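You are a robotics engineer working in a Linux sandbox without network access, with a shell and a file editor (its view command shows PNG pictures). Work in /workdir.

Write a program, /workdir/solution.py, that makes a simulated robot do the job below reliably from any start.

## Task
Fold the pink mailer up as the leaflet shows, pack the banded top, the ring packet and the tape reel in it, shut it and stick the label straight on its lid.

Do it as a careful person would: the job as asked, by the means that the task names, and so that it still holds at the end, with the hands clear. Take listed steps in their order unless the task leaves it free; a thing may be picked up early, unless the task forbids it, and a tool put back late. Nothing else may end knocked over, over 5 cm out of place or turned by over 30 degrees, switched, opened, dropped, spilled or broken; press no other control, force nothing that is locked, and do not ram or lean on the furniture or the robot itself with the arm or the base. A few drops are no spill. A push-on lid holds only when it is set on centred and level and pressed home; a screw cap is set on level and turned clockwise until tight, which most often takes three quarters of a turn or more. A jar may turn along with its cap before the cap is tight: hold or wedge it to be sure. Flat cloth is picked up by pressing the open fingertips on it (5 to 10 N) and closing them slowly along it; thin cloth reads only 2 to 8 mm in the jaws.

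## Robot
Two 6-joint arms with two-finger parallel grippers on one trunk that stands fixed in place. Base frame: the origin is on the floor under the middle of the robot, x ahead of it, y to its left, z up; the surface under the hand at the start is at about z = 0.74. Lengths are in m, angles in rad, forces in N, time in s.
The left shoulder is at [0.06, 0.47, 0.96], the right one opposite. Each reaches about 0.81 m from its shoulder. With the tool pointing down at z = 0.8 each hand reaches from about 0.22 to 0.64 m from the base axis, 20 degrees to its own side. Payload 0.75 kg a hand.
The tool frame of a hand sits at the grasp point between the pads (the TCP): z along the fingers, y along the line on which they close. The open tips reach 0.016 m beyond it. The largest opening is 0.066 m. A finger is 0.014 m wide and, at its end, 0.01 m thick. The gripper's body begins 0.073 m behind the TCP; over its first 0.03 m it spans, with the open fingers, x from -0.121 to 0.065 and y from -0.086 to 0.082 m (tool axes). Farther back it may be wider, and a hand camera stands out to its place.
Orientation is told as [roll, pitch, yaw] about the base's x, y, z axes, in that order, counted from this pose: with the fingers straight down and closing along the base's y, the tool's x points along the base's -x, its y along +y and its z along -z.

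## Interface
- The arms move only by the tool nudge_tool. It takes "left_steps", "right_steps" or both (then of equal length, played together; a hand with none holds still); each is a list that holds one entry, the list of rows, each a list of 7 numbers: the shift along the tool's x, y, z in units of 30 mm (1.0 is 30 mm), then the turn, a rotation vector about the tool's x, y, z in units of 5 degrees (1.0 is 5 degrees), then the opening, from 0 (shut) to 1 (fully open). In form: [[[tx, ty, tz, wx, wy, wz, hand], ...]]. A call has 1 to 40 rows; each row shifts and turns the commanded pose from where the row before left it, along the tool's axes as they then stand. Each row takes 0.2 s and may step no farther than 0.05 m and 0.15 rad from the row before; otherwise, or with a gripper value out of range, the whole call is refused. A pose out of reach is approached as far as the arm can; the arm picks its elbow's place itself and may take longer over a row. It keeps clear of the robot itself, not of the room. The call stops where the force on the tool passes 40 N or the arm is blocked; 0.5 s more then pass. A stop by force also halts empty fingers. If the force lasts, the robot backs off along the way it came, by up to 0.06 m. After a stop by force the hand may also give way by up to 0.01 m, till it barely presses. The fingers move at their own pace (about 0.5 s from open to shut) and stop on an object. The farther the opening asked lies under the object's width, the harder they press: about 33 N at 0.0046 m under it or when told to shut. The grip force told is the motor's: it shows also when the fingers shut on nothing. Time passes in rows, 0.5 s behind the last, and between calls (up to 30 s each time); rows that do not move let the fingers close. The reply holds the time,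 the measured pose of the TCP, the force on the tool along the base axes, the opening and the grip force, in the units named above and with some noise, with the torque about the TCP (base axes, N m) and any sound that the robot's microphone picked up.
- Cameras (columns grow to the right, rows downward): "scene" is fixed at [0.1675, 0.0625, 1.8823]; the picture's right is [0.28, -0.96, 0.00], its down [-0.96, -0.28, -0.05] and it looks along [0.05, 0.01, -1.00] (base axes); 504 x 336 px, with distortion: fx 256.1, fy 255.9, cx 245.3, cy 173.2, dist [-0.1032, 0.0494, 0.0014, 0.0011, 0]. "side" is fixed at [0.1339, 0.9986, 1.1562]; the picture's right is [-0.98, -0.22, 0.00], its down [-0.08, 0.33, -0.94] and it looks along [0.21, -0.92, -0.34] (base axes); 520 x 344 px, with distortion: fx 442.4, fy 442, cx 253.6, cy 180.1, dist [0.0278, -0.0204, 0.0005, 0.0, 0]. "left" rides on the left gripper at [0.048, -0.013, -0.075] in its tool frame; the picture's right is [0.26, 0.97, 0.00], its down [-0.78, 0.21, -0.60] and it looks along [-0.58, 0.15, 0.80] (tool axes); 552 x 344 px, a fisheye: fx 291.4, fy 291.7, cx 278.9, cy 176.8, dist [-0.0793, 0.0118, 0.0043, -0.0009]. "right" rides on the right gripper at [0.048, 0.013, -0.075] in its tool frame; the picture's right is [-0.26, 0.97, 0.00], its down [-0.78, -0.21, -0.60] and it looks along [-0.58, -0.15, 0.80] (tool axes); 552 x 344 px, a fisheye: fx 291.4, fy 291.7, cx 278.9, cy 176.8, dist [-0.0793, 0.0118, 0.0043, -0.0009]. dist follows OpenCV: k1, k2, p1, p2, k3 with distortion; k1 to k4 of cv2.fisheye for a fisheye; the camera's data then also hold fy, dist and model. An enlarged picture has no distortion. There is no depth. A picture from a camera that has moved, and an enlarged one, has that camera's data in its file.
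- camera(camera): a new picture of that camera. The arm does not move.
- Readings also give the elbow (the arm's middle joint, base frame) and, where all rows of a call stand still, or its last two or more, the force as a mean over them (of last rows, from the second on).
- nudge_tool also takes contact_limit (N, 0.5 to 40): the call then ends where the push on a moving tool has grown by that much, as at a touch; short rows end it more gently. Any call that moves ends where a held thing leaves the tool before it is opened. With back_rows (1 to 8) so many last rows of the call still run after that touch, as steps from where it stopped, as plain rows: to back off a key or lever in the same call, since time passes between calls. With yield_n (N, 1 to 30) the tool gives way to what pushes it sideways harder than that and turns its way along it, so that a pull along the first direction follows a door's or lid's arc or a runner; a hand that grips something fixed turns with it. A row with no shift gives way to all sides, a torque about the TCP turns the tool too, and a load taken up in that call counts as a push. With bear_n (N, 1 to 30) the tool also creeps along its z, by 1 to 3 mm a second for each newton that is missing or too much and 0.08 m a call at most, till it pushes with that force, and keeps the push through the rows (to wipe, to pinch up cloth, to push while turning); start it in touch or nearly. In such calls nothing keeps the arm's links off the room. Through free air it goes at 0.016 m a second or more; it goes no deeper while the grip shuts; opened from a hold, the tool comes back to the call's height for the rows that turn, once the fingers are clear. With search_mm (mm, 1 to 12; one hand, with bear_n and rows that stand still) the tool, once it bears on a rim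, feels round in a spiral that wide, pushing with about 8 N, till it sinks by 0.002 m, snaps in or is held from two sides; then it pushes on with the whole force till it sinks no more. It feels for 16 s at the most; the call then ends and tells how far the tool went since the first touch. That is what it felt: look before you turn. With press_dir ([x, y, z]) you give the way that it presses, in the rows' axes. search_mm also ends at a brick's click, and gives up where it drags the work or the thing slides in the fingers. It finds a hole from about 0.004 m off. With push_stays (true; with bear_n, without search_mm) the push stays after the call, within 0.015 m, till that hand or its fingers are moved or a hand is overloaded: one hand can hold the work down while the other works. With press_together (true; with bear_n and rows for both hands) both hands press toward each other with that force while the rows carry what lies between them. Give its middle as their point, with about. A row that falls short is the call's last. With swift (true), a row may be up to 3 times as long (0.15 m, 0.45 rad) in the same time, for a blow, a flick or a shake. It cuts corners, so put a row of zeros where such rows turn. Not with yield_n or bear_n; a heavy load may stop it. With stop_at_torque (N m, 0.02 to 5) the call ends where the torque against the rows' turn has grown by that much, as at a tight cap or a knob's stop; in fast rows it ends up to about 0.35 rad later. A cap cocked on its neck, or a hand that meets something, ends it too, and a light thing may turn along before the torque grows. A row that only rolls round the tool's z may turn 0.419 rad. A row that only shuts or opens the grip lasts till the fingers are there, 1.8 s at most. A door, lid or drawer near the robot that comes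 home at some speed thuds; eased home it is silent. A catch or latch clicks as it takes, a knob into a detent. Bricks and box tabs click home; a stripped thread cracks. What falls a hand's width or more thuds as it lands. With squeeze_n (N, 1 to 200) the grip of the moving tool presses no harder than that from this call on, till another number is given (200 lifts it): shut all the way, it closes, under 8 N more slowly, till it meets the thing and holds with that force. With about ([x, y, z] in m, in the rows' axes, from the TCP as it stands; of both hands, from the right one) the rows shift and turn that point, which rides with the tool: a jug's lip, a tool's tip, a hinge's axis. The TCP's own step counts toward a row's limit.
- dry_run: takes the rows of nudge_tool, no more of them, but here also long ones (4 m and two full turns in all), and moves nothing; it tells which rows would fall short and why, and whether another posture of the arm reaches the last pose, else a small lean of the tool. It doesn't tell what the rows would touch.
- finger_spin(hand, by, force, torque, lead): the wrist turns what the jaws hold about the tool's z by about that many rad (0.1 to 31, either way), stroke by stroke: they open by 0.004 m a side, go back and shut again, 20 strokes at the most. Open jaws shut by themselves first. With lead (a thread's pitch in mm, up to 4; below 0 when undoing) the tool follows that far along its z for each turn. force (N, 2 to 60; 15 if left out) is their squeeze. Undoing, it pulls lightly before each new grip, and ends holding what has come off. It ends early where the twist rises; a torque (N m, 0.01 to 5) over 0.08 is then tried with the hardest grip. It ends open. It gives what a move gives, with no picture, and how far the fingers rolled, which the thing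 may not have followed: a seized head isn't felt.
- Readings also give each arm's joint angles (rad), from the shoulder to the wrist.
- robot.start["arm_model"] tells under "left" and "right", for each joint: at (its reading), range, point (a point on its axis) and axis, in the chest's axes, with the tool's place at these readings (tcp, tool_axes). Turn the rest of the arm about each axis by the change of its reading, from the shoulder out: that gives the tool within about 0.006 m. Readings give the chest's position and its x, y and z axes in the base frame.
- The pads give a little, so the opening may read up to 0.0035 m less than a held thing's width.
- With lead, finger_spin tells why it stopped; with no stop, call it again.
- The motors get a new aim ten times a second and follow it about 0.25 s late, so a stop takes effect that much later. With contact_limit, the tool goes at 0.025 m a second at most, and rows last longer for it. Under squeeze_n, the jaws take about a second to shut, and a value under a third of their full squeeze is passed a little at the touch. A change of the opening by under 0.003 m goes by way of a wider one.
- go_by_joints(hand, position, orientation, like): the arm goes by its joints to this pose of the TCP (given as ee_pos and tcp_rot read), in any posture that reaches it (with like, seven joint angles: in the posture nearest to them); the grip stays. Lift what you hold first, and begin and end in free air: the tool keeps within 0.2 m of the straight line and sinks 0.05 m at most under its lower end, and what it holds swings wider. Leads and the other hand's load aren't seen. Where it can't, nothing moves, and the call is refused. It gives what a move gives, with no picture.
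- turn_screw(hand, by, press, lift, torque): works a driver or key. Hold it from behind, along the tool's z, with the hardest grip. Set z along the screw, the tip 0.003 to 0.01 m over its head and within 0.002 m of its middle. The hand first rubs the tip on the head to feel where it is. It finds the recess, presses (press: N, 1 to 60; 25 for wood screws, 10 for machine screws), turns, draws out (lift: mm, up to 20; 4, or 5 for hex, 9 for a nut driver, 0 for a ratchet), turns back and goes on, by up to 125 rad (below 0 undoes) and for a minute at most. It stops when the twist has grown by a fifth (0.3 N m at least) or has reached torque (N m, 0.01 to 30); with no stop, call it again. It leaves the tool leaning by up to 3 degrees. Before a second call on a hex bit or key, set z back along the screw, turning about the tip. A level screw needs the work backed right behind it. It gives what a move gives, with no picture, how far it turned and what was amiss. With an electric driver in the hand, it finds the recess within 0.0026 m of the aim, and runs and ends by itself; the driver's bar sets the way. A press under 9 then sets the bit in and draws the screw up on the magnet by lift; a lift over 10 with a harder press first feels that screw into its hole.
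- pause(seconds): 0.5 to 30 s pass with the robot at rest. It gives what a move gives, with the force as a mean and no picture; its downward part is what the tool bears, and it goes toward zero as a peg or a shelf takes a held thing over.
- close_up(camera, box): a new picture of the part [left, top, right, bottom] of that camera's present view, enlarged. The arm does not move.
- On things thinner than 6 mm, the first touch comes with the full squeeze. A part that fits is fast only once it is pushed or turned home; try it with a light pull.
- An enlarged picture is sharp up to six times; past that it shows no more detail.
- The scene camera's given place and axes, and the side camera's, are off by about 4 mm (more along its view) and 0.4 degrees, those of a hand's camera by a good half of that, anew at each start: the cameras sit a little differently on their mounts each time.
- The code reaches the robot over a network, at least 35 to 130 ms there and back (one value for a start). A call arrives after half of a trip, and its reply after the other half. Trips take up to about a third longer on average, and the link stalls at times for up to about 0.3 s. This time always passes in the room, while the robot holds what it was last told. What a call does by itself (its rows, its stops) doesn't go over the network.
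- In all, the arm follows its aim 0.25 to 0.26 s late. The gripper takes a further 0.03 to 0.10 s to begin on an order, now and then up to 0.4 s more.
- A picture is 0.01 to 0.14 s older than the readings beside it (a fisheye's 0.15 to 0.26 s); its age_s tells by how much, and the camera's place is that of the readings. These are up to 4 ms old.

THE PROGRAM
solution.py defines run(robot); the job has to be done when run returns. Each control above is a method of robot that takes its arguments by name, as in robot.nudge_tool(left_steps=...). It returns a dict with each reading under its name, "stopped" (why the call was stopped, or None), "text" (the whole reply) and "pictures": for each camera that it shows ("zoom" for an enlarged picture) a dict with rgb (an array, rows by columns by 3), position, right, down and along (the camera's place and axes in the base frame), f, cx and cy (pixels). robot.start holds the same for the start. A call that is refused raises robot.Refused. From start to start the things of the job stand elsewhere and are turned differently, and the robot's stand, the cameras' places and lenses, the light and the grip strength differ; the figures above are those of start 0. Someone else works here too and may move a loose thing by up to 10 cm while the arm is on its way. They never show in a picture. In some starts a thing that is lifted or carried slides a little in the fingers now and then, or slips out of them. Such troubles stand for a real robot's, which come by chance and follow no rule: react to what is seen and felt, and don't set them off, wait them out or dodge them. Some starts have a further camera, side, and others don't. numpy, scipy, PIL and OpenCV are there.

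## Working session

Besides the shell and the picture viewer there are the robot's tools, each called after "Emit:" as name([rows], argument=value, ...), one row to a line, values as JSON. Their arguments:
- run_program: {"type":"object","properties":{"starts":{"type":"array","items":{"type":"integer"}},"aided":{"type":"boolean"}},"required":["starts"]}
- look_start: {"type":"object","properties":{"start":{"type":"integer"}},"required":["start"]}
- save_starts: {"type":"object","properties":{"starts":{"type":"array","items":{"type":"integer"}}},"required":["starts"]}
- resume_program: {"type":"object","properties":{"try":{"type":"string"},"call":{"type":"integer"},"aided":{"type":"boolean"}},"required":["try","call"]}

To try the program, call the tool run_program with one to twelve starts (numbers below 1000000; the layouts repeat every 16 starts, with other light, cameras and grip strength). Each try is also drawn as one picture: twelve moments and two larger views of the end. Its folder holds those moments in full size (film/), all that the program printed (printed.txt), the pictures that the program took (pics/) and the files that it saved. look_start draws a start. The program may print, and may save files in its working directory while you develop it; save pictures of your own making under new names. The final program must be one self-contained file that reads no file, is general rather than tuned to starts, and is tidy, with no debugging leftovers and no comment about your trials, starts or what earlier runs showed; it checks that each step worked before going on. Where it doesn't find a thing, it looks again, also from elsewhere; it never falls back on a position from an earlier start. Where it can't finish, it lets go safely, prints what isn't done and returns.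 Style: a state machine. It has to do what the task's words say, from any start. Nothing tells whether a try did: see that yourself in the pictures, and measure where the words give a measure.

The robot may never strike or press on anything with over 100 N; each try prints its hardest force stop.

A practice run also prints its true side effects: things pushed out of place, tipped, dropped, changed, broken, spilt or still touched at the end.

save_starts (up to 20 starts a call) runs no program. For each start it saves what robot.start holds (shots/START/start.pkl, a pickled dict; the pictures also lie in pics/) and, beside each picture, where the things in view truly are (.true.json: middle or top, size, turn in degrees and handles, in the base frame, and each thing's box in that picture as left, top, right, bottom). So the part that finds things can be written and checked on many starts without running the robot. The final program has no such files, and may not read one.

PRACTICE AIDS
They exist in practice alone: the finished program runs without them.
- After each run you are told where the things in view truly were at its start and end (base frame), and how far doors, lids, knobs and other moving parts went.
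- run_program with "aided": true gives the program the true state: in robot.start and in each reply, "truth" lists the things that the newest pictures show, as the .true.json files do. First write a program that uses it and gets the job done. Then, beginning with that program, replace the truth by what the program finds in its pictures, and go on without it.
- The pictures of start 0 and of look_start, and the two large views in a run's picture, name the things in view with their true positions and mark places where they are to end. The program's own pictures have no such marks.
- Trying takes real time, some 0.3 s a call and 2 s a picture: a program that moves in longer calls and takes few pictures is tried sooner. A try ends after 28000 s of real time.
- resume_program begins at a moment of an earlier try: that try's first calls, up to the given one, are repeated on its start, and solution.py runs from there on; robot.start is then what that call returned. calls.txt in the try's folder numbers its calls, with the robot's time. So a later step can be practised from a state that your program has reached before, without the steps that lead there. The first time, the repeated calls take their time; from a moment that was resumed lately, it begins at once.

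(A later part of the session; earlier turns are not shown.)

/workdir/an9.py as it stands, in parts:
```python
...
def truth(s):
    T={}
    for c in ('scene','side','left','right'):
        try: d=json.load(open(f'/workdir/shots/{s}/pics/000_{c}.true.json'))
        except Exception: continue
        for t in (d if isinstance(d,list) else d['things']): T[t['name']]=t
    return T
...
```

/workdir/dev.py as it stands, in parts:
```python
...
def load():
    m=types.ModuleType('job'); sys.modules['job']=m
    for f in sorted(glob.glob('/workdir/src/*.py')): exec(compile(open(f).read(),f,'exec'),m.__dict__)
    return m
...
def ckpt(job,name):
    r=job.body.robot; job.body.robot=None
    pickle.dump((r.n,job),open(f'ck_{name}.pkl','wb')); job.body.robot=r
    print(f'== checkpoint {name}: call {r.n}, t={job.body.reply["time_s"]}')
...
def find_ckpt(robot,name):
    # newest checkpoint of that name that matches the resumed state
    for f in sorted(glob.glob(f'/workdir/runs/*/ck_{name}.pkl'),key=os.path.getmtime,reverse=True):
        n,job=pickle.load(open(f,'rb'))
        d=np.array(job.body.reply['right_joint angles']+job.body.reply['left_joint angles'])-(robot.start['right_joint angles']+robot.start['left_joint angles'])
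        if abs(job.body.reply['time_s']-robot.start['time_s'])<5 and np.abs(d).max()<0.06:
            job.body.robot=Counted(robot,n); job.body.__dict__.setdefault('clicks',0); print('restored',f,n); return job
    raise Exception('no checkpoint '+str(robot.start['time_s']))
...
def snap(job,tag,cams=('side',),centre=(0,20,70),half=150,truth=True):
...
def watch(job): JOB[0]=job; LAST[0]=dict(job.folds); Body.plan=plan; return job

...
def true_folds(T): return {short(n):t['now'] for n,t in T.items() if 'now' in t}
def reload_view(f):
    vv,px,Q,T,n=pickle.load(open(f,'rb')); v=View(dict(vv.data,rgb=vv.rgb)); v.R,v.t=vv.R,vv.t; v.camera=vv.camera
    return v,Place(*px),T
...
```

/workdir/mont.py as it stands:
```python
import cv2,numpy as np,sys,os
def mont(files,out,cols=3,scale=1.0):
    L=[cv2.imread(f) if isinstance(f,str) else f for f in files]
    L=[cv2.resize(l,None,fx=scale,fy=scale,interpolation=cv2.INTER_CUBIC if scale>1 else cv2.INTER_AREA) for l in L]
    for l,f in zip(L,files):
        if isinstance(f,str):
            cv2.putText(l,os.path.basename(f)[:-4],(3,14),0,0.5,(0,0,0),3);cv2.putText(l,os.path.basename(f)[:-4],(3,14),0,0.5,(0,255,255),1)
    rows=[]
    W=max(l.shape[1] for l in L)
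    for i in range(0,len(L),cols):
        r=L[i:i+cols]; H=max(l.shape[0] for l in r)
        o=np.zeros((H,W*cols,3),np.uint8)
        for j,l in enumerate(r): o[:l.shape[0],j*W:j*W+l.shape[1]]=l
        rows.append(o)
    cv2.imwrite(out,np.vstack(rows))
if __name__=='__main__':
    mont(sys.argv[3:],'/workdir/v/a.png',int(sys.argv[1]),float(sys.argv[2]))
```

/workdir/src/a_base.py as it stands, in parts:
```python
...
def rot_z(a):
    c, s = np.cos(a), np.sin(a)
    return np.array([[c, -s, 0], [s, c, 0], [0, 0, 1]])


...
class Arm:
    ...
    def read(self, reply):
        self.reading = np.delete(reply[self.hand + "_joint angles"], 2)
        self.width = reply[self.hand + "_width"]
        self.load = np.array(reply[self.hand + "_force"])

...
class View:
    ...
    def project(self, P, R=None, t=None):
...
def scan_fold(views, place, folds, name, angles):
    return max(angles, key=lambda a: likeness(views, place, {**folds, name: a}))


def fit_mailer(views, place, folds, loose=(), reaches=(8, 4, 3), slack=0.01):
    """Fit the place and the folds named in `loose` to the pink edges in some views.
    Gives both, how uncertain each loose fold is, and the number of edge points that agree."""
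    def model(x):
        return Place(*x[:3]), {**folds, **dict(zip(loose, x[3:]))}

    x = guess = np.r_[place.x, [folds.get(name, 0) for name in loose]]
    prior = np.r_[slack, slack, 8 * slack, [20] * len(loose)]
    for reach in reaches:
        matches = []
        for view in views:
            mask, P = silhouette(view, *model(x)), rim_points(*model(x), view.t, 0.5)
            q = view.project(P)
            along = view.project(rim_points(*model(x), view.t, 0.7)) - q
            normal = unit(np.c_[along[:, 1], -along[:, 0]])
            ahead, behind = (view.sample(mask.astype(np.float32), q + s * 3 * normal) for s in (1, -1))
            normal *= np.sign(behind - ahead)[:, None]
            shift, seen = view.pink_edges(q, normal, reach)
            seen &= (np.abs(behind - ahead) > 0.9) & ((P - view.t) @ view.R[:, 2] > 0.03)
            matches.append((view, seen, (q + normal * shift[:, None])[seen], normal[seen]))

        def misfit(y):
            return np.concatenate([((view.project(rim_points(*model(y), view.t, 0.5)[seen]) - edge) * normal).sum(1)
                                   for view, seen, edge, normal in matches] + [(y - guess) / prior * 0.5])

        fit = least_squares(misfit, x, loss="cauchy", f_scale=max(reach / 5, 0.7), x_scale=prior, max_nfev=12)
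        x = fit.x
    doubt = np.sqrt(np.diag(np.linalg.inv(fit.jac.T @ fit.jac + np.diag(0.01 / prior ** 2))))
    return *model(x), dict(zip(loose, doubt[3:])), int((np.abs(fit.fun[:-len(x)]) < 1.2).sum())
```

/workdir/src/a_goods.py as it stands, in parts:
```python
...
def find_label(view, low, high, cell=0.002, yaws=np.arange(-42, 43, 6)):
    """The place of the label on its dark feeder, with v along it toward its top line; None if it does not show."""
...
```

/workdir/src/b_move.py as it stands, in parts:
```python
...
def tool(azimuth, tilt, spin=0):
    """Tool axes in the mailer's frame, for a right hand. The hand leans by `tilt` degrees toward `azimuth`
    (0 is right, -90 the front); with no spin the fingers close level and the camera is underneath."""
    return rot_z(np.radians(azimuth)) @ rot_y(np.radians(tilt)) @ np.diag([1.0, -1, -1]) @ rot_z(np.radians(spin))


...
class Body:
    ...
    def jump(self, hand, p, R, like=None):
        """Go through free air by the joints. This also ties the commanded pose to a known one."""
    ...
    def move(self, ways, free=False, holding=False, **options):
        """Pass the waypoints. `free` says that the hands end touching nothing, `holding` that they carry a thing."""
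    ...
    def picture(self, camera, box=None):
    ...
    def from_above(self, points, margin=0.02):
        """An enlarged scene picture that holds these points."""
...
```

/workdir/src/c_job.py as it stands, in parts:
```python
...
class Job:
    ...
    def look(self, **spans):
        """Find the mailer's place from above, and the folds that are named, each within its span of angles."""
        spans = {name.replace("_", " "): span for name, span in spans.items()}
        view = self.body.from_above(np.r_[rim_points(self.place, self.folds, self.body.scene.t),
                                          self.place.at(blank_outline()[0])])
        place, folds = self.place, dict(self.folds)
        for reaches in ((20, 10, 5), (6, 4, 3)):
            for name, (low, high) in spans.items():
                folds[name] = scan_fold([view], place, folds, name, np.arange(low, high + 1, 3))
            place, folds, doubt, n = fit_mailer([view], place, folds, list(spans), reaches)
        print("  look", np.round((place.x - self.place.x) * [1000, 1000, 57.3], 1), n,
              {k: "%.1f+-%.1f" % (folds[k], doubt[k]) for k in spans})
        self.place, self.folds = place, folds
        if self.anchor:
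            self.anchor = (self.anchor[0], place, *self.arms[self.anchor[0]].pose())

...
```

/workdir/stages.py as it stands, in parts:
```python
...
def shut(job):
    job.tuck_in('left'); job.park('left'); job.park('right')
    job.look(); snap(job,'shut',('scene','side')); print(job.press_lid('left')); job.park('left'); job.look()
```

```bash
cd /workdir && cat src/a_goods.py && cat sh.py && sed -n '/^\[34[0-9]\]\|^\[35[01]\]/p' runs/083_start5/log.txt | cut -c1-400 | head -30; head -5 runs/083_start5/log.txt | cut -c1-300
```

```text
# ---------------------------------------------------------------- the goods and the label

BOARD = 0.009
GOODS = {"banded top": (115, 50, 17), "ring packet": (58, 42, 16), "tape reel": (50, 50, 16)}


class Plan:
    """A picture laid flat at some height, as lightness, redness and blueness relative to the table's."""

    def __init__(self, view, low, high, z, cell):
        self.xs, self.ys = (np.arange(a, b, cell) for a, b in zip(low, high))
        self.cell = cell / MM
        points = np.stack(np.meshgrid(self.xs, self.ys, [z], indexing="ij"), -1)[:, :, 0]
        q = view.project(points)
        self.seen = view.inside(q) & ((points - view.t) @ view.R[:, 2] > 0.02)
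        r, g, b = np.log(cv2.GaussianBlur(view.rgb.astype(np.float32), (0, 0), 0.9) + 4).transpose(2, 0, 1)
        channels = (r + g + b) / 3, r - g, b - g
        table = (view.light > 0.6 * np.percentile(view.light, 90)) & (np.abs(r - g - 0.04) < 0.12)
        self.light, self.red, self.blue = (view.sample(c - np.median(c[table]), q) for c in channels)

    def response(self, evidence, pattern):
        return cv2.filter2D((evidence * self.seen).astype(np.float32), -1, pattern.astype(np.float32),
                            borderType=cv2.BORDER_CONSTANT)

    def grid(self, reach, yaw=0.0):
        """The cells of a pattern in mm, along and across a direction."""
        steps = np.arange(-int(reach / self.cell), int(reach / self.cell) + 1) * self.cell
        x, y = np.meshgrid(steps, steps, indexing="ij")
        return x * np.cos(yaw) + y * np.sin(yaw), y * np.cos(yaw) - x * np.sin(yaw)

    def peak(self, score):
        i, j = np.unravel_index(score.argmax(), score.shape)
        return float(score[i, j]), self.xs[i], self.ys[j]

    def rectangle(self, evidence, length, width, gap=0):
        """The best (score, x, y, yaw) for a rectangle of evidence with none round it nor in a gap across its middle."""
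        def attempt(yaw):
            along, across = np.abs(self.grid(np.hypot(length, width) / 2 + 10, yaw))
            out = np.maximum(along - length / 2, across - width / 2)
            inside = ramp(-np.maximum(out, gap / 2 - along if gap else out), -self.cell / 2, self.cell / 2)
            return *self.peak(self.response(evidence, (inside - (1 - inside) * (out < 8)) / inside.sum())), yaw

        best = max(attempt(yaw) for yaw in np.radians(np.arange(0, 180, 8)))
        return max(attempt(best[3] + step) for step in np.radians(np.arange(-5, 5.1, 1)))

    def disc(self, evidence, diameter):
        """The best (score, x, y, 0) for a disc of evidence that is lighter than what is round it."""
        x, y = self.grid(diameter / 2 + 6)
        radius = np.hypot(x, y) + 1e-6
        rim, inside = ramp(np.abs(radius - diameter / 2), 2.5, 1), radius < diameter / 2 - 2
        slope = np.gradient(cv2.GaussianBlur(self.light, (0, 0), 1.2 / self.cell), self.cell)
        steep = np.hypot(*slope) + 0.01
        edge = -sum(self.response(s / steep, rim * d / radius / rim.sum()) for s, d in zip(slope, (x, y)))
        return *self.peak(edge * self.response(evidence, inside / inside.sum())), 0.0


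def ramp(x, zero, one):
    return np.clip((x - zero) / (one - zero), 0, 1)


def find_good(view, name, low, high, z, cell=0.002):
    """Where one of the goods lies between two corners, and its turn; None if it does not show."""
    plan, (length, width, _) = Plan(view, low, high, z, cell), GOODS[name]
    if name == "banded top":
        gold = ramp(plan.blue, -0.09, -0.16) * ramp(plan.red, 0.24, 0.18) * ramp(plan.red, -0.12, -0.05)
        found = plan.rectangle(gold * ramp(plan.light, -1.2, -0.9), length, width, gap=42)
    elif name == "ring packet":
        found = plan.rectangle(ramp(plan.blue, 0.01, 0.05) * ramp(plan.red, -0.08, -0.18), length, width)
    else:
        white = ramp(plan.light, -0.4, -0.2) * ramp(np.abs(plan.red), 0.14, 0.09) * ramp(plan.blue, -0.12, -0.07)
        found = plan.disc(white, width)
    find_good.score = found[0]
    return vec(*found[1:]) if found[0] > 0.35 else None


def on_board(view, point):
    """Whether the green board shows at a point."""
    plan = Plan(view, point - 0.008, point + 0.008, TABLE + BOARD, MM)
    return (plan.red[plan.seen] < -0.18).sum() > 0.15 * plan.seen.sum()


FEEDER_TOP = TABLE + 0.075


def find_label(view, low, high, cell=0.002, yaws=np.arange(-42, 43, 6)):
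    """The place of the label on its dark feeder, with v along it toward its top line; None if it does not show."""
    plan = Plan(view, low, high, FEEDER_TOP, cell)
    bright = ramp(plan.light, -0.75, -0.3) - 0.5

    def attempt(yaw):
        v, u = plan.grid(125, yaw)
        label = ramp(np.maximum(np.abs(u) - 30, np.abs(v) - 42.5), plan.cell / 2, -plan.cell / 2)
        top = (np.abs(u) < 54) & (v > -12) & (v < 70)
        return *plan.peak(plan.response(bright, top * (2 * label - 1) / top.sum())), yaw

    best = max(attempt(yaw) for yaw in np.radians(yaws))
    best = max(attempt(best[3] + step) for step in np.radians(np.arange(-4, 4.1, 1)))
    find_label.score = best[0]
    return Place(*best[1:]) if best[0] > 0.3 else None
# montage of the snapshots of the newest run:  sh.py cols scale [pattern] [run]
import sys,glob,os
from mont import mont
D=sys.argv[4] if len(sys.argv)>4 else max(glob.glob('/workdir/runs/*'),key=os.path.getmtime)
pat=sys.argv[3] if len(sys.argv)>3 else 's*'
F=sorted(sum([glob.glob(f'{D}/{p}.png') for p in pat.split(',')],[])); print(D,len(F))
if not F: F=[D+"/film.png"]
mont(F,'/workdir/v/a.png',int(sys.argv[1]),float(sys.argv[2]))
293 go_by_joints t=583.4 l p[340 165 924] F[2 0 3] w57.4 r p[ 302 -416 1048] F[0 0 1] w32.8
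294 nudge_tool t=585.4 l p[337 139 841] F[-4  4  2] w48.0 r p[ 302 -416 1048] F[0 0 0] w32.8
295 nudge_tool t=586.1 l p[338 138 840] F[-5  4  1] w48.0 r p[ 302 -416 1048] F[ 0 -1  1] w32.8
296 nudge_tool t=586.9 l p[338 138 840] F[ 5 -4 -4] w48.0 r p[ 302 -416 1048] F[-1  0  0] w32.8
297 nudge_tool t=587.6 l p[337 138 840] F[ 6 -5 -4] w48.0 r p[ 302 -416 1048] F[ 0  1 -1] w32.8
```

```bash
cd /workdir && sed -n '/^33[3-9] \|^34[0-9] \|^35[0-2] /p' runs/083_start5/log.txt | cut -c1-200; python3 sh.py 3 0.9 's07*,s08*,s09*'
```

```text
334 nudge_tool t=664.1 l p[420 260 913] F[ 7 -2 -4] w36.7 r p[339 -31 830] F[4 1 7] w47.3
335 nudge_tool t=666.4 l p[420 260 913] F[ 7 -2 -3] w36.7 r p[339 -55 923] F[ 1  2 -6] w46.9
336 go_by_joints t=670.2 l p[ 290  430 1040] F[ 0  0 -3] w36.7 r p[339 -55 924] F[ 1  2 -5] w46.9
337 go_by_joints t=672.0 l p[ 290  430 1040] F[ 1  0 -4] w36.7 r p[ 304 -414 1048] F[6 1 2] w46.9
341 go_by_joints t=674.9 l p[ 290  430 1041] F[ 2 -1 -3] w36.7 r p[ 434 -112  855] F[-7 -4  2] w46.9
342 nudge_tool t=677.5 l p[ 290  430 1042] F[ 3  0 -2] w36.7 r p[432 -12 779] F[-8 -5  4] w0.0
343 nudge_tool t=678.4 l p[ 290  430 1042] F[ 1 -1 -2] w36.7 r p[425 -13 779] F[10  6 -7] w0.0
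344 go_by_joints t=680.2 l p[436  57 930] F[-6  6  3] w36.8 r p[424 -13 779] F[11  6 -7] w0.0
345 nudge_tool t=682.1 l p[472  41 915] F[-1 10 16] w46.1 r p[434 -25 776] F[ 7 -1 -7] w0.0
346 nudge_tool t=683.1 l p[420  12 880] F[-2  3  3] w47.2 r p[420 -11 778] F[ 5  5 -6] w0.0
347 nudge_tool t=683.9 l p[419  13 883] F[  8 -10  -1] w48.0 r p[420 -11 779] F[ 5  4 -5] w0.0
348 nudge_tool t=684.7 l p[426  18 884] F[ 8 -8 -2] w48.0 r p[420 -11 779] F[ 6  3 -6] w0.0
349 nudge_tool t=685.6 l p[426  20 871] F[ 3 -1  5] w47.3 r p[420 -11 779] F[ 5  4 -5] w0.0
350 nudge_tool t=688.5 l p[374  18 940] F[ 8 -8 -1] w47.8 r p[421 -11 780] F[ 4  4 -5] w0.0
352 nudge_tool t=689.7 l p[366  20 927] F[ 8 -8  1] w47.9 r p[421 -11 781] F[ 5  3 -4] w0.0
/workdir/runs/083_start5 4
```

View /workdir/v/a.png

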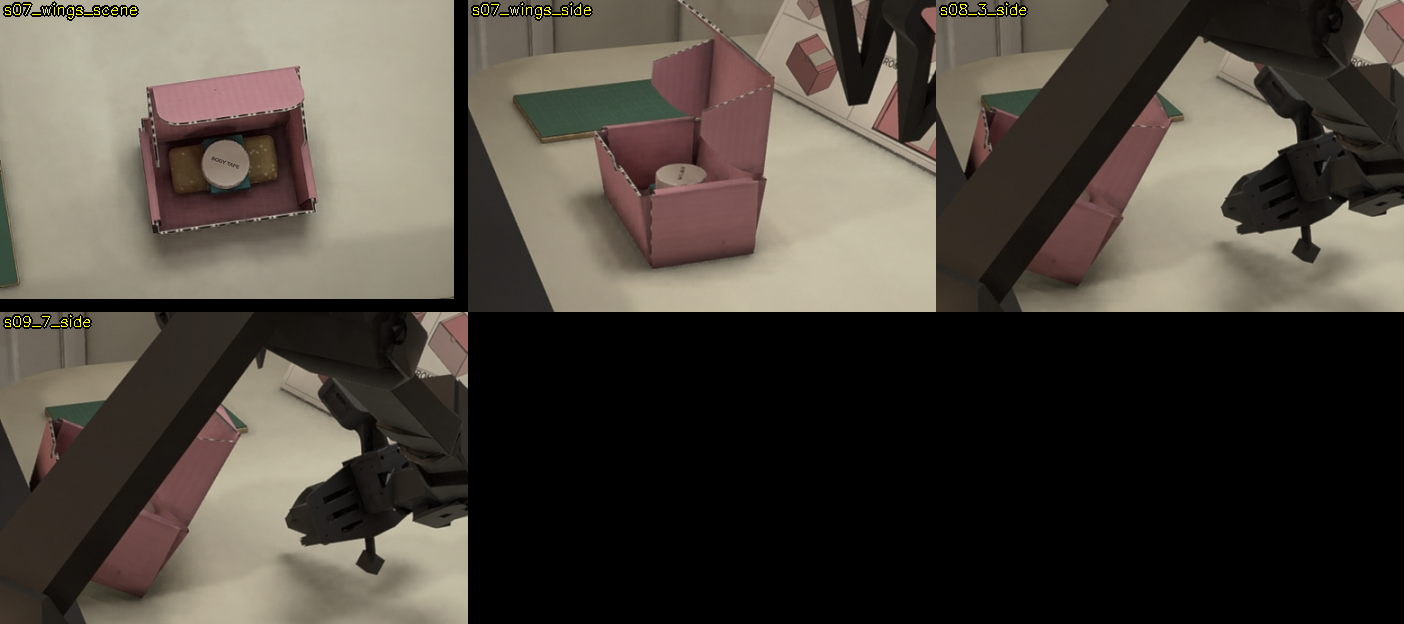

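```bash
cd /workdir && python3 - <<'E'
import re
p='src/a_base.py'; s=open(p).read()
s=s.replace('''def fit_mailer(views, place, folds, loose=(), reaches=(8, 4, 3), slack=0.01):
    """Fit the place and the folds named in `loose` to the pink edges in some views.''','''def fit_mailer(views, place, folds, loose, reaches=(8, 4, 3), slack=0.01):
    """Fit the place and the folds named in `loose`, each within its span, to the pink edges in some views.''')
s=s.replace('''    prior = np.r_[slack, slack, 8 * slack, [20] * len(loose)]
''','''    prior = np.r_[slack, slack, 8 * slack, [20] * len(loose)]
    bounds = np.array([(-np.inf, np.inf)] * 3 + [(low - 1, high + 1) for low, high in loose.values()]).T
''')
s=s.replace('''fit = least_squares(misfit, x, loss="cauchy", f_scale=max(reach / 5, 0.7), x_scale=prior, max_nfev=12)''','''fit = least_squares(misfit, x, bounds=bounds, loss="cauchy", f_scale=max(reach / 5, 0.7), x_scale=prior, max_nfev=12)''')
open(p,'w').write(s)
p='src/c_job.py'; s=open(p).read()
s=s.replace("fit_mailer([view], place, folds, list(spans), reaches)","fit_mailer([view], place, folds, spans, reaches)")
s=s.replace('''        self.place, self.folds = place, folds
        if self.anchor:''','''        self.place = place
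        self.folds.update({name: folds[name] for name in spans if doubt[name] < 4})
        if self.anchor:''')
open(p,'w').write(s)
E
cat > t9.py <<'E'
from dev import *
n,job=pickle.load(open('runs/083_start5/ck_wings.pkl','rb'))
v,pl,T=reload_view('runs/083_start5/s07_wings_scene.pkl')
print(job.folds); print(true_folds(T))
f=dict(job.folds,tuck=54)
spans={'back':(70,92),'lid':(-5,30),'tuck':(30,80),'front':(70,92)}
for reaches in ((20,10,5),(6,4,3)):
    for name,(lo,hi) in spans.items(): f[name]=scan_fold([v],pl,f,name,np.arange(lo,hi+1,3))
    pl,f,d,n=fit_mailer([v],pl,f,spans,reaches)
    print({k:(round(f[k],1),round(d[k],1)) for k in spans},n)
E
python3 t9.py
cat > solution.py <<'E'
import sys; sys.path.insert(0,'/workdir')
from stages import *
def run(robot):
    job=watch(find_ckpt(robot,'wings')); job.nocheck=1; job.folds.update(tuck=52,lid=3,back=82); shut(job); ckpt(job,'shut')
E
```

```text
{'front': np.float64(81.73182371653365), 'back': np.float64(80.15114281826159), 'right back ear': 88, 'right front ear': 88, 'left back ear': 88, 'left front ear': 88, 'left top': 82, 'left outer': 90, 'left inner': 98, 'right top': 82, 'right outer': 90, 'right inner': 98, 'lid': np.float64(6.801734566453342), 'tuck': np.float64(172.1230150522143), 'right wing': 88, 'left wing': 88}
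{'left wing': 90.0, 'left top': 85.5, 'tuck': 51.3, 'lid': 4.7, 'left inner': 93.9, 'left outer': 89.5, 'left front ear': 89.3, 'left back ear': 89.3, 'front': 81.5, 'back': 81.5, 'right wing': 90.5, 'right top': 79.2, 'right back ear': 89.4, 'right outer': 89.6, 'right inner': 100.1, 'right front ear': 89.4}
{'back': (np.float64(79.7), np.float64(1.0)), 'lid': (np.float64(8.5), np.float64(1.7)), 'tuck': (np.float64(81.0), np.float64(7.2)), 'front': (np.float64(81.7), np.float64(0.2))} 255
{'back': (np.float64(79.7), np.float64(1.0)), 'lid': (np.float64(8.4), np.float64(1.7)), 'tuck': (np.float64(81.0), np.float64(11.3)), 'front': (np.float64(81.7), np.float64(0.2))} 259
```

Emit:
resume_program(try="083_start5", call=340, aided=true)

```text
start 5: the program ran to its end; ended at 725 s after 44 calls; force stops 0; side effects: none; picture: runs/084_start5/film.png
truly, at the start (base frame, m): pink mailer middle [0.334, 0.048, 0.741], turned -101.0 degrees; banded top middle [0.447, 0.372, 0.757], turned -83.0 degrees; pink mailer inside top [0.338, 0.047, 0.743], turned -101.0 degrees; ring packet middle [0.372, 0.389, 0.757], turned -95.0 degrees; tape reel middle [0.304, 0.341, 0.757], turned -87.0 degrees; label middle [0.325, -0.325, 0.815], turned -90.0 degrees; small green board middle [0.378, 0.369, 0.744], turned -87.0 degrees; pink mailer left inner wall middle [0.373, 0.243, 0.741], turned to 0.0 degrees (shut 90.0, open 0.0); pink mailer left wall top middle [0.365, 0.205, 0.741], turned to 0.0 degrees (shut 90.0, open 0.0); pink mailer right outer wall middle [0.31, -0.07, 0.741], turned to -0.0 degrees (shut 90.0, open 0.0); pink mailer right front ear middle [0.232, -0.035, 0.741], turned to -0.0 degrees (shut 90.0, open 0.0); pink mailer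 right wall top middle [0.302, -0.109, 0.741], turned to 0.0 degrees (shut 90.0, open 0.0); pink mailer front wall middle [0.25, 0.065, 0.741], turned to -0.0 degrees (shut 90.0, open 0.0); pink mailer left outer wall middle [0.357, 0.166, 0.741], turned to -0.0 degrees (shut 90.0, open 0.0); pink mailer right back ear middle [0.396, -0.068, 0.741], turned to 0.0 degrees (shut 90.0, open 0.0); pink mailer right inner wall middle [0.295, -0.147, 0.741], turned to 0.0 degrees (shut 90.0, open 0.0)
truly, at the end (base frame, m): pink mailer middle [0.348, 0.055, 0.741], turned -93.0 degrees; banded top middle [0.359, 0.052, 0.751], turned -93.0 degrees; pink mailer inside top [0.352, 0.055, 0.743], turned -93.0 degrees; ring packet middle [0.355, 0.051, 0.768], turned 177.0 degrees; tape reel middle [0.353, 0.054, 0.784], turned -121.0 degrees; label middle [0.325, -0.325, 0.815], turned -90.0 degrees; label feeder middle [0.365, -0.325, 0.777], turned -90.0 degrees; small green board middle [0.377, 0.369, 0.744], turned -87.0 degrees; pink mailer left wall top middle [0.352, 0.135, 0.815], turned to 85.4 degrees (shut 90.0, open 0.0); pink mailer left front ear middle [0.319, 0.137, 0.779], turned to 89.4 degrees (shut 90.0, open 0.0); pink mailer left outer wall middle [0.352, 0.138, 0.778], turned to 89.6 degrees (shut 90.0, open 0.0); skirt on a hanger middle [0.548, -0.725, 1.092], turned -178.0 degrees; pink mailer left inner wall middle [0.352, 0.131, 0.779], turned to 94.0 degrees (shut 90.0, open 0.0); pink mailer left lid wing middle [0.358, 0.127, 0.786], turned to 89.2 degrees (shut 90.0, open 0.0); pink mailer left back ear middle [0.38, 0.133, 0.777], turned to 89.4 degrees (shut 90.0, open 0.0); pink mailer lid middle [0.351, 0.055, 0.812], turned to 94.3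 degrees (shut 90.0, open 0.0)
truly, parts that move: pink mailer left inner wall turns from 90 (shut) to 0 (open) degrees: 0 at the start, 0 to 99.9 on the way, 94 at the end; pink mailer left wall top turns from 90 (shut) to 0 (open) degrees: 0 at the start, 0 to 85.5 on the way, 85.4 at the end; pink mailer right outer wall turns from 90 (shut) to 0 (open) degrees: -0 at the start, -0 to 90.3 on the way, 89.7 at the end; pink mailer right front ear turns from 90 (shut) to 0 (open) degrees: -0 at the start, -0 to 89.9 on the way, 89.4 at the end; pink mailer right wall top turns from 90 (shut) to 0 (open) degrees: 0 at the start, 0 to 79.5 on the way, 78.4 at the end; pink mailer front wall turns from 90 (shut) to 0 (open) degrees: -0 at the start, -0 to 81.5 on the way, 81.5 at the end; pink mailer left outer wall turns from 90 (shut) to 0 (open) degrees: -0 at the start, -0 to 89.9 on the way, 89.6 at the end; pink mailer right back ear turns from 90 (shut) to 0 (open) degrees: 0 at the start, 0 to 89.9 on the way, 89.4 at the end
gs.pkl 340
[352] 01 3: L[ 44 27 199] e[-1 0 2] F[10 8 1] w48 R[54 63 34] e[-1 1 3] F[-5 8 -5] w0  BW=82 LLW=88 L=12 RBE=89 RFE=89 RIW=100 RLW=90 ROW=90 RWT=79 TF=62 rtab u75.6 w1.6 | box [ -4 -17   1] yaw -4.3 tilt 0
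[354] 02 7: L[ 43 16 183] e[-2 1 3] F[9 7 2] w47 R[54 63 34] e[-1 1 4] F[-5 8 -6] w0  BW=82 LLW=88 L=15 RBE=89 RFE=89 RIW=100 RLW=90 ROW=90 RWT=79 TF=76 rtab u75.6 w1.6 | box [ -4 -17   1] yaw -4.3 tilt 0
[356] 03 12: L[ 42 10 162] e[-3 2 0] F[0 1 6] w47 R[54 63 34] e[-1 1 4] F[-6 9 -6] w0  BW=82 LLW=88 L=20 RBE=89 RFE=89 RIW=100 RLW=90 ROW=90 RWT=79 TF=96 rtab u75.6 w1.6 | box [ -4 -17   1] yaw -4.3 tilt 0
[358] 04 20: L[ 43 1 146] e[-2 1 1] F[1 1 6] w48 R[54 63 34] e[-1 0 3] F[-6 8 -5] w0  BW=82 LLW=88 L=25 RBE=89 RFE=89 RIW=100 RLW=90 ROW=90 RWT=79 TF=107 rtab u75.6 w1.6 | box [ -4 -17   1] yaw -4.3 tilt 0
[360] 05 30: L[ 43 -3 132] e[-2 3 2] F[1 1 7] w48 R[54 63 35] e[-1 1 4] F[-5 8 -5] w0  BW=82 LLW=88 L=30 RBE=89 RFE=89 RIW=100 RLW=90 ROW=90 RWT=79 TF=114 rtab u75.6 w1.6 | box [ -4 -17   1] yaw -4.3 tilt 0
[362] 06 42: L[ 44 -11 119] e[-1 2 2] F[0 1 7] w50 R[54 64 35] e[-1 1 4] F[-5 7 -4] w0  BW=83 LLW=88 L=41 RBE=89 RFE=89 RIW=100 RLW=90 ROW=90 RWT=79 TF=113 rtab u75.7 w1.6 | box [ -4 -16   1] yaw -4.3 tilt 0
[364] 07 54: L[ 44 -15 109] e[-1 1 4] F[-1 0 8] w46 R[54 64 36] e[-1 1 5] F[-4 6 -5] w0  BW=85 FW=82 L=50 RBE=89 RFE=89 RIW=100 RLW=90 ROW=90 RWT=79 TF=118 rtab u75.6 w1.6 | box [ -4 -15   1] yaw -3.3 tilt 0
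[366] 08 64: L[ 45 -18 102] e[0 0 6] F[0 0 9] w48 R[54 63 35] e[-1 1 5] F[-3 6 -5] w0  BW=86 FW=82 L=57 RBE=89 RFE=89 RIW=100 RLW=90 ROW=90 RWT=79 TF=116 rtab u75.8 w1.6 | box [ -4 -15   2] yaw -3.3 tilt 0
[368] 09 74: L[ 47 -17 98] e[2 3 8] F[-8 -6 7] w49 R[54 63 35] e[-1 1 5] F[-4 6 -4] w0  BW=86 FW=82 L=62 RBE=89 RFE=89 RIW=100 RLW=90 ROW=90 RWT=79 TF=116 rtab u75.8 w1.6 | box [ -3 -14   2] yaw -3.3 tilt 0
[370] 10 pressed: L[ 45 -31 81] e[ 0 1 -1] F[-2 -4 6] w66 R[54 64 37] e[-1 1 6] F[-4 5 -3] w0  BW=88 FW=82 L=92 RBE=89 RFE=89 RIW=101 RLW=90 ROW=90 RWT=78 TF=86 rtab u75.6 w1.7 | box [ -4 -14   1] yaw -2.3 tilt 0
  look [-9.3 -1.1 -3.4] 229 {}
[377] 11 shut:   LBE=89 LFE=89 LIW=94 LLW=89 LOW=90 LWT=85 L=86 ltab u75.6 w0.9 rtab u75.6 w1.7 | box [-6 -5  1] yaw 1.1 tilt 0
[381] 12 home: L[ -3 -19 72] e[-3 -1 -5] F[-1 1 9] w0  BW=88 FW=82 LFE=89 LIW=94 LLW=89 LWT=85 L=94 RLW=90 RWT=78 TF=85 ltab u75.6 w0.9 rtab u75.6 w1.7 | box [-6 -5  1] yaw 1.1 tilt 0
True
  look [-0.5  0.2  0.2] 212 {}
== checkpoint shut: call 384, t=724.7
```

```bash
cd /workdir && python3 sh.py 4 0.75; sed -n 1,12p runs/084_start5/log.txt
```

```text
/workdir/runs/084_start5 13
341 go_by_joints t=674.9 l p[ 290  430 1041] F[ 2 -1 -4] w36.9 r p[ 434 -113  855] F[-7 -4  4] w47.2
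342 nudge_tool t=677.4 l p[ 290  430 1042] F[ 2  0 -3] w36.9 r p[432 -13 778] F[-8 -6  4] w0.0
343 nudge_tool t=678.2 l p[ 290  430 1042] F[ 2 -2 -3] w36.9 r p[433 -12 779] F[-2 -2  2] w0.0
344 nudge_tool t=678.9 l p[ 290  430 1042] F[ 2 -1 -2] w36.9 r p[432 -11 778] F[-9 -6  4] w0.0
345 nudge_tool t=679.9 l p[ 290  430 1042] F[ 2 -2 -3] w36.9 r p[424 -11 780] F[11  6 -7] w0.0
346 go_by_joints t=681.5 l p[ 419   56 1009] F[-6  6 -3] w36.9 r p[424 -11 780] F[10  7 -6] w0.0
347 nudge_tool t=683.5 l p[424  23 972] F[-7  8 -1] w47.5 r p[424 -10 781] F[10  6 -7] w0.0
348 nudge_tool t=684.2 l p[423  23 971] F[ 9 -9  0] w47.5 r p[424 -10 781] F[ 8  6 -6] w0.0
349 nudge_tool t=685.0 l p[422  24 972] F[ 10 -10   0] w47.5 r p[424 -10 782] F[ 9  4 -5] w0.0
350 nudge_tool t=685.9 l p[421  24 958] F[ 1 -2  2] w47.5 r p[424 -10 782] F[ 9  5 -6] w0.0
351 nudge_tool t=687.7 l p[384  25 946] F[  8 -10   1] w47.5 r p[424 -10 782] F[ 8  5 -5] w0.0
353 nudge_tool t=688.9 l p[373  27 930] F[ 7 -9  2] w47.3 r p[424 -10 782] F[ 8  5 -6] w0.0
```

View /workdir/v/a.png

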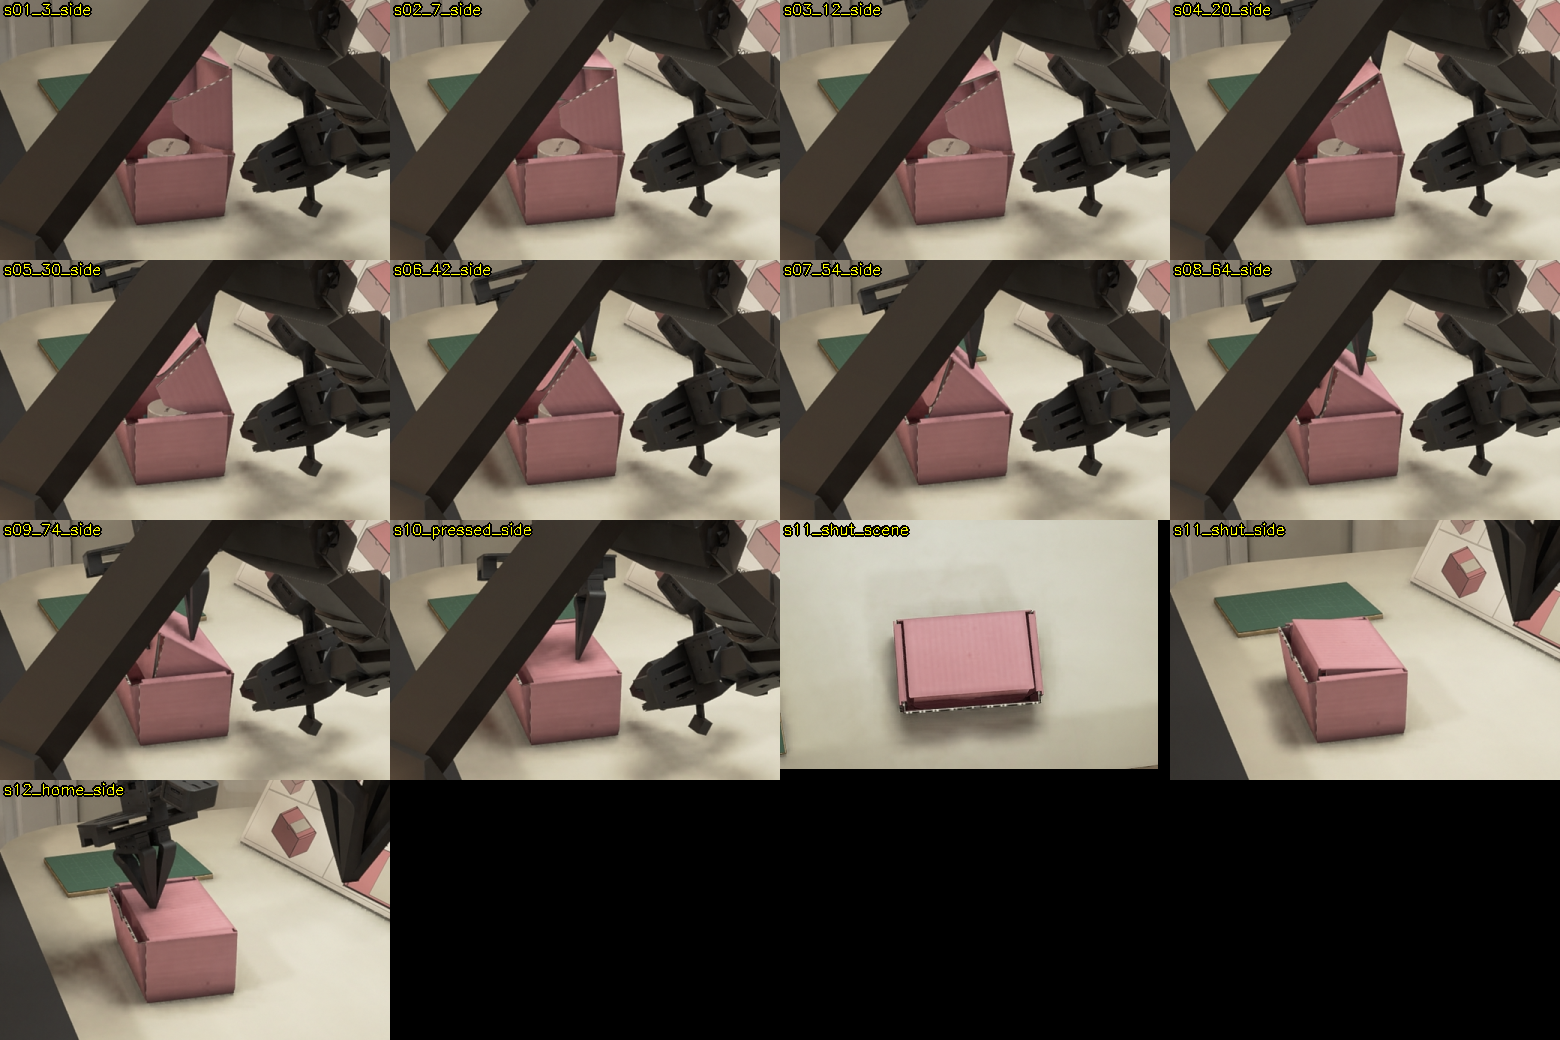

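```bash
cd /workdir && cat lab0.py; ls v | tail -30; ls shots/5 shots/5/pics; python3 -c "
import an9,json
for s in (0,5):
    T=an9.truth(s)
    for k,t in T.items():
        if 'label' in k: print(t)
"; cat mont.py
```

```text
from stages import *
import clear
n,job=pickle.load(open('runs/078_start5/ck_shut.pkl','rb')); arm=job.arms['right']
from an9 import truth
L=[]
for s in range(16):
    t=truth(s); l=t['label'] if isinstance(t,dict) else None
    L.append((l['centre'][0],l['centre'][1],l['yaw']))
print(np.array(L).T)
def test(p,R):
    best=None
    for near in (vec(0,0.5,1.5,0,1,0),vec(0.5,0.8,1.6,-1.6,-0.9,1.5),vec(0,0,2,2,1,0),vec(0,0,2,-2,1,0),vec(0,0,2,0,-1,0),vec(0,0,2,2,-1,0)):
        q=arm.solve(p,R,near)
        if q is None: continue
        m=min(np.minimum(q-arm.LOW,arm.HIGH-q).min(),abs(q[4]))
        if best is None or m>best[0]: best=(m,q)
    if best is None: return -1,-99,None
    P=np.concatenate(list(clear.parts(arm,best[1],0.3).values()))
    c=min((P[:,2].min()-0.74),np.maximum(P[:,0]-0.18,P[:,2]-0.833).min())*1000
    return best[0],c,best[1]
for spin in (90,-90):
  for t in (20,30,40,50):
    out=[]
    for a in (-90,-75,-60,-45,-30,-15):
        R=tool(a,90-t,spin); res=[]
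        for x,y,yaw in L:
            pl=Place(x,y,np.radians(yaw+90)); res.append(test(pl.at([18,-30,75]),pl.R@R))
        r2=[test(Place(0.355,y,0).at([38,-28,88]),Place(0,0,0).R@R) for y in (0,0.1)]
        out.append('%d: m%.2f c%3.0f /m%.2f c%3.0f'%(a,min(r[0] for r in res),min(r[1] for r in res),min(r[0] for r in r2),min(r[1] for r in r2)))
    print(spin,t,' | '.join(out))
a.png
all.png
b.png
blank.png
s0_left.png
s0_right.png
s0_scene.png
s0_side.png
shots/5:
pics
start.pkl

shots/5/pics:
000_left.json
000_left.png
000_left.true.json
000_right.json
000_right.png
000_right.true.json
000_scene.json
000_scene.png
000_scene.true.json
000_side.json
000_side.png
000_side.true.json
{'name': 'label', 'centre': [0.276, -0.337, 0.815], 'size': [0.06, 0.085, 0.0], 'yaw': -91.0, 'tilt': 0, 'foot_top_z': [0.814, 0.816], 'box': [4, 87, 59, 165]}
{'name': 'label', 'centre': [0.325, -0.325, 0.815], 'size': [0.06, 0.085, 0.0], 'yaw': -90.0, 'tilt': 0, 'foot_top_z': [0.814, 0.816], 'box': [66, 116, 120, 178]}
import cv2,numpy as np,sys,os
def mont(files,out,cols=3,scale=1.0):
    L=[cv2.imread(f) if isinstance(f,str) else f for f in files]
    L=[cv2.resize(l,None,fx=scale,fy=scale,interpolation=cv2.INTER_CUBIC if scale>1 else cv2.INTER_AREA) for l in L]
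    for l,f in zip(L,files):
        if isinstance(f,str):
            cv2.putText(l,os.path.basename(f)[:-4],(3,14),0,0.5,(0,0,0),3);cv2.putText(l,os.path.basename(f)[:-4],(3,14),0,0.5,(0,255,255),1)
    rows=[]
    W=max(l.shape[1] for l in L)
    for i in range(0,len(L),cols):
        r=L[i:i+cols]; H=max(l.shape[0] for l in r)
        o=np.zeros((H,W*cols,3),np.uint8)
        for j,l in enumerate(r): o[:l.shape[0],j*W:j*W+l.shape[1]]=l
        rows.append(o)
    cv2.imwrite(out,np.vstack(rows))
if __name__=='__main__':
    mont(sys.argv[3:],'/workdir/v/a.png',int(sys.argv[1]),float(sys.argv[2]))
```

```bash
cd /workdir && cat > solution.py <<'E'
import sys; sys.path.insert(0,'/workdir')
from stages import *
def run(robot):
    job=watch(find_ckpt(robot,'shut')); job.nocheck=1; b=job.body
    b.jump('right',vec(0.16,-0.62,1.05),rot_z(-0.9)@DOWN)
    low,high=(0.19,-0.62),(0.52,-0.15)
    v=b.from_above(np.array([(x,y,FEEDER_TOP) for x in (low[0],high[0]) for y in (low[1],high[1])]),0)
    cv2.imwrite('s00_a.png',v.rgb[:,:,::-1])
    L=find_label(v,low,high); print(L.x,find_label.score,b.robot.truth['label']['centre'])
    job.label=L
    v=b.from_above(L.at(np.array([(-60,-60,75),(60,-60,75),(60,110,75),(-60,110,75)])),0)
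    cv2.imwrite('s00_b.png',v.rgb[:,:,::-1])
    ckpt(job,'label0')
    for k,(p,R,like) in enumerate(((vec(20,-45,160),tool(0,20,90),None),(vec(75,-35,95),tool(-5,55,90),FLIPPED),(vec(50,-35,80),tool(-5,55,90),FLIPPED))):
        if k<2: b.jump('right',L.at(p),L.R@R,like)
        b.move({'right':[Way(L.at(p),L.R@R,0.5),Way(rows=2)]},free=True)
        v=b.picture('right'); im=v.rgb[:,:,::-1].copy()
        for q in v.project(L.at(np.array([(-30,-42.5,75),(30,-42.5,75),(30,42.5,75),(-30,42.5,75)]))): cv2.circle(im,tuple(np.round(q).astype(int).tolist()),2,(0,255,0),-1)
        cv2.imwrite('s01_%d.png'%k,im); print(job.arms['right'].q)
    keep=job.place; job.place=L; snap(job,'side',centre=(0,0,70),half=90); job.place=keep
E
```

```text
(no output)
```

Emit:
resume_program(try="084_start5", call=384, aided=true)

```text
start 5: the program ran to its end; ended at 736 s after 12 calls; force stops 0; side effects: none; picture: runs/085_start5/film.png
truly, at the start (base frame, m): pink mailer middle [0.334, 0.048, 0.741], turned -101.0 degrees; banded top middle [0.447, 0.372, 0.757], turned -83.0 degrees; pink mailer inside top [0.338, 0.047, 0.743], turned -101.0 degrees; ring packet middle [0.372, 0.389, 0.757], turned -95.0 degrees; tape reel middle [0.304, 0.341, 0.757], turned -87.0 degrees; label middle [0.325, -0.325, 0.815], turned -90.0 degrees; small green board middle [0.378, 0.369, 0.744], turned -87.0 degrees; pink mailer left inner wall middle [0.373, 0.243, 0.741], turned to 0.0 degrees (shut 90.0, open 0.0); pink mailer left wall top middle [0.365, 0.205, 0.741], turned to 0.0 degrees (shut 90.0, open 0.0); pink mailer right outer wall middle [0.31, -0.07, 0.741], turned to -0.0 degrees (shut 90.0, open 0.0); pink mailer right front ear middle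 [0.232, -0.035, 0.741], turned to -0.0 degrees (shut 90.0, open 0.0); pink mailer right wall top middle [0.302, -0.109, 0.741], turned to 0.0 degrees (shut 90.0, open 0.0); pink mailer front wall middle [0.25, 0.065, 0.741], turned to -0.0 degrees (shut 90.0, open 0.0); pink mailer left outer wall middle [0.357, 0.166, 0.741], turned to -0.0 degrees (shut 90.0, open 0.0); pink mailer right back ear middle [0.396, -0.068, 0.741], turned to 0.0 degrees (shut 90.0, open 0.0); pink mailer right inner wall middle [0.295, -0.147, 0.741], turned to 0.0 degrees (shut 90.0, open 0.0)
truly, at the end (base frame, m): pink mailer middle [0.347, 0.055, 0.741], turned -94.0 degrees; banded top middle [0.359, 0.052, 0.751], turned -93.0 degrees; pink mailer inside top [0.351, 0.055, 0.743], turned -94.0 degrees; ring packet middle [0.355, 0.051, 0.768], turned 177.0 degrees; tape reel middle [0.353, 0.054, 0.784], turned -121.0 degrees; label middle [0.325, -0.325, 0.815], turned -90.0 degrees; label feeder middle [0.365, -0.325, 0.777], turned -90.0 degrees; small green board middle [0.377, 0.369, 0.744], turned -87.0 degrees; pink mailer right wall top middle [0.342, -0.025, 0.815], turned to 78.6 degrees (shut 90.0, open 0.0); pink mailer right outer wall middle [0.342, -0.029, 0.778], turned to 89.7 degrees (shut 90.0, open 0.0); pink mailer right front ear middle [0.309, -0.023, 0.779], turned to 89.4 degrees (shut 90.0, open 0.0); pink mailer right inner wall middle [0.342, -0.021, 0.78], turned to 100.7 degrees (shut 90.0, open 0.0); pink mailer right back ear middle [0.369, -0.027, 0.777], turned to 89.4 degrees (shut 90.0, open 0.0); pink mailer left wall top middle [0.352, 0.135, 0.815], turned to 85.4 degrees (shut 90.0, open 0.0); pink mailer right lid wing middle [0.347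, -0.017, 0.786], turned to 90.0 degrees (shut 90.0, open 0.0); pink mailer left front ear middle [0.319, 0.137, 0.779], turned to 89.5 degrees (shut 90.0, open 0.0)
truly, parts that move: pink mailer left inner wall turns from 90 (shut) to 0 (open) degrees: 0 at the start, 0 to 94 on the way, 94 at the end; pink mailer left wall top turns from 90 (shut) to 0 (open) degrees: 0 at the start, 0 to 85.5 on the way, 85.4 at the end; pink mailer right outer wall turns from 90 (shut) to 0 (open) degrees: -0 at the start, -0 to 89.7 on the way, 89.7 at the end; pink mailer right front ear turns from 90 (shut) to 0 (open) degrees: -0 at the start, -0 to 89.4 on the way, 89.4 at the end; pink mailer right wall top turns from 90 (shut) to 0 (open) degrees: 0 at the start, 0 to 79.3 on the way, 78.6 at the end; pink mailer front wall turns from 90 (shut) to 0 (open) degrees: -0 at the start, -0 to 81.5 on the way, 81.5 at the end; pink mailer left outer wall turns from 90 (shut) to 0 (open) degrees: -0 at the start, -0 to 89.6 on the way, 89.6 at the end; pink mailer right back ear turns from 90 (shut) to 0 (open) degrees: 0 at the start, 0 to 89.4 on the way, 89.4 at the end
restored /workdir/runs/084_start5/ck_shut.pkl 384
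[ 0.326 -0.328 -0.035] 0.48193249106407166 [0.325, -0.325, 0.815]
== checkpoint label0: call 387, t=726.3
[ 0.226 -0.295  2.435  0.417  0.948  0.027]
[-0.479  0.225  2.549 -2.123 -1.123  1.957]
[-0.374  0.272  2.582 -1.99  -1.052  1.888]
[396] 01 side: R[ 50 -34 81] e[0 1 1] F[1 1 4] w33  LFE=90 LWT=85 RBE=89 RFE=89 RIW=101 RLW=90 ROW=90 RWT=79 ltab u75.6 w0.9 rtab u75.6 w1.6 | box [-383    8    1] yaw -2.0 tilt 0
```

```bash
cd /workdir && python3 sh.py 3 1.0; head runs/085_start5/printed.txt
```

```text
/workdir/runs/085_start5 6
restored /workdir/runs/084_start5/ck_shut.pkl 384
[ 0.326 -0.328 -0.035] 0.48193249106407166 [0.325, -0.325, 0.815]
== checkpoint label0: call 387, t=726.3
[ 0.226 -0.295  2.435  0.417  0.948  0.027]
[-0.479  0.225  2.549 -2.123 -1.123  1.957]
[-0.374  0.272  2.582 -1.99  -1.052  1.888]
[396] 01 side: R[ 50 -34 81] e[0 1 1] F[1 1 4] w33  LFE=90 LWT=85 RBE=89 RFE=89 RIW=101 RLW=90 ROW=90 RWT=79 ltab u75.6 w0.9 rtab u75.6 w1.6 | box [-383    8    1] yaw -2.0 tilt 0
```

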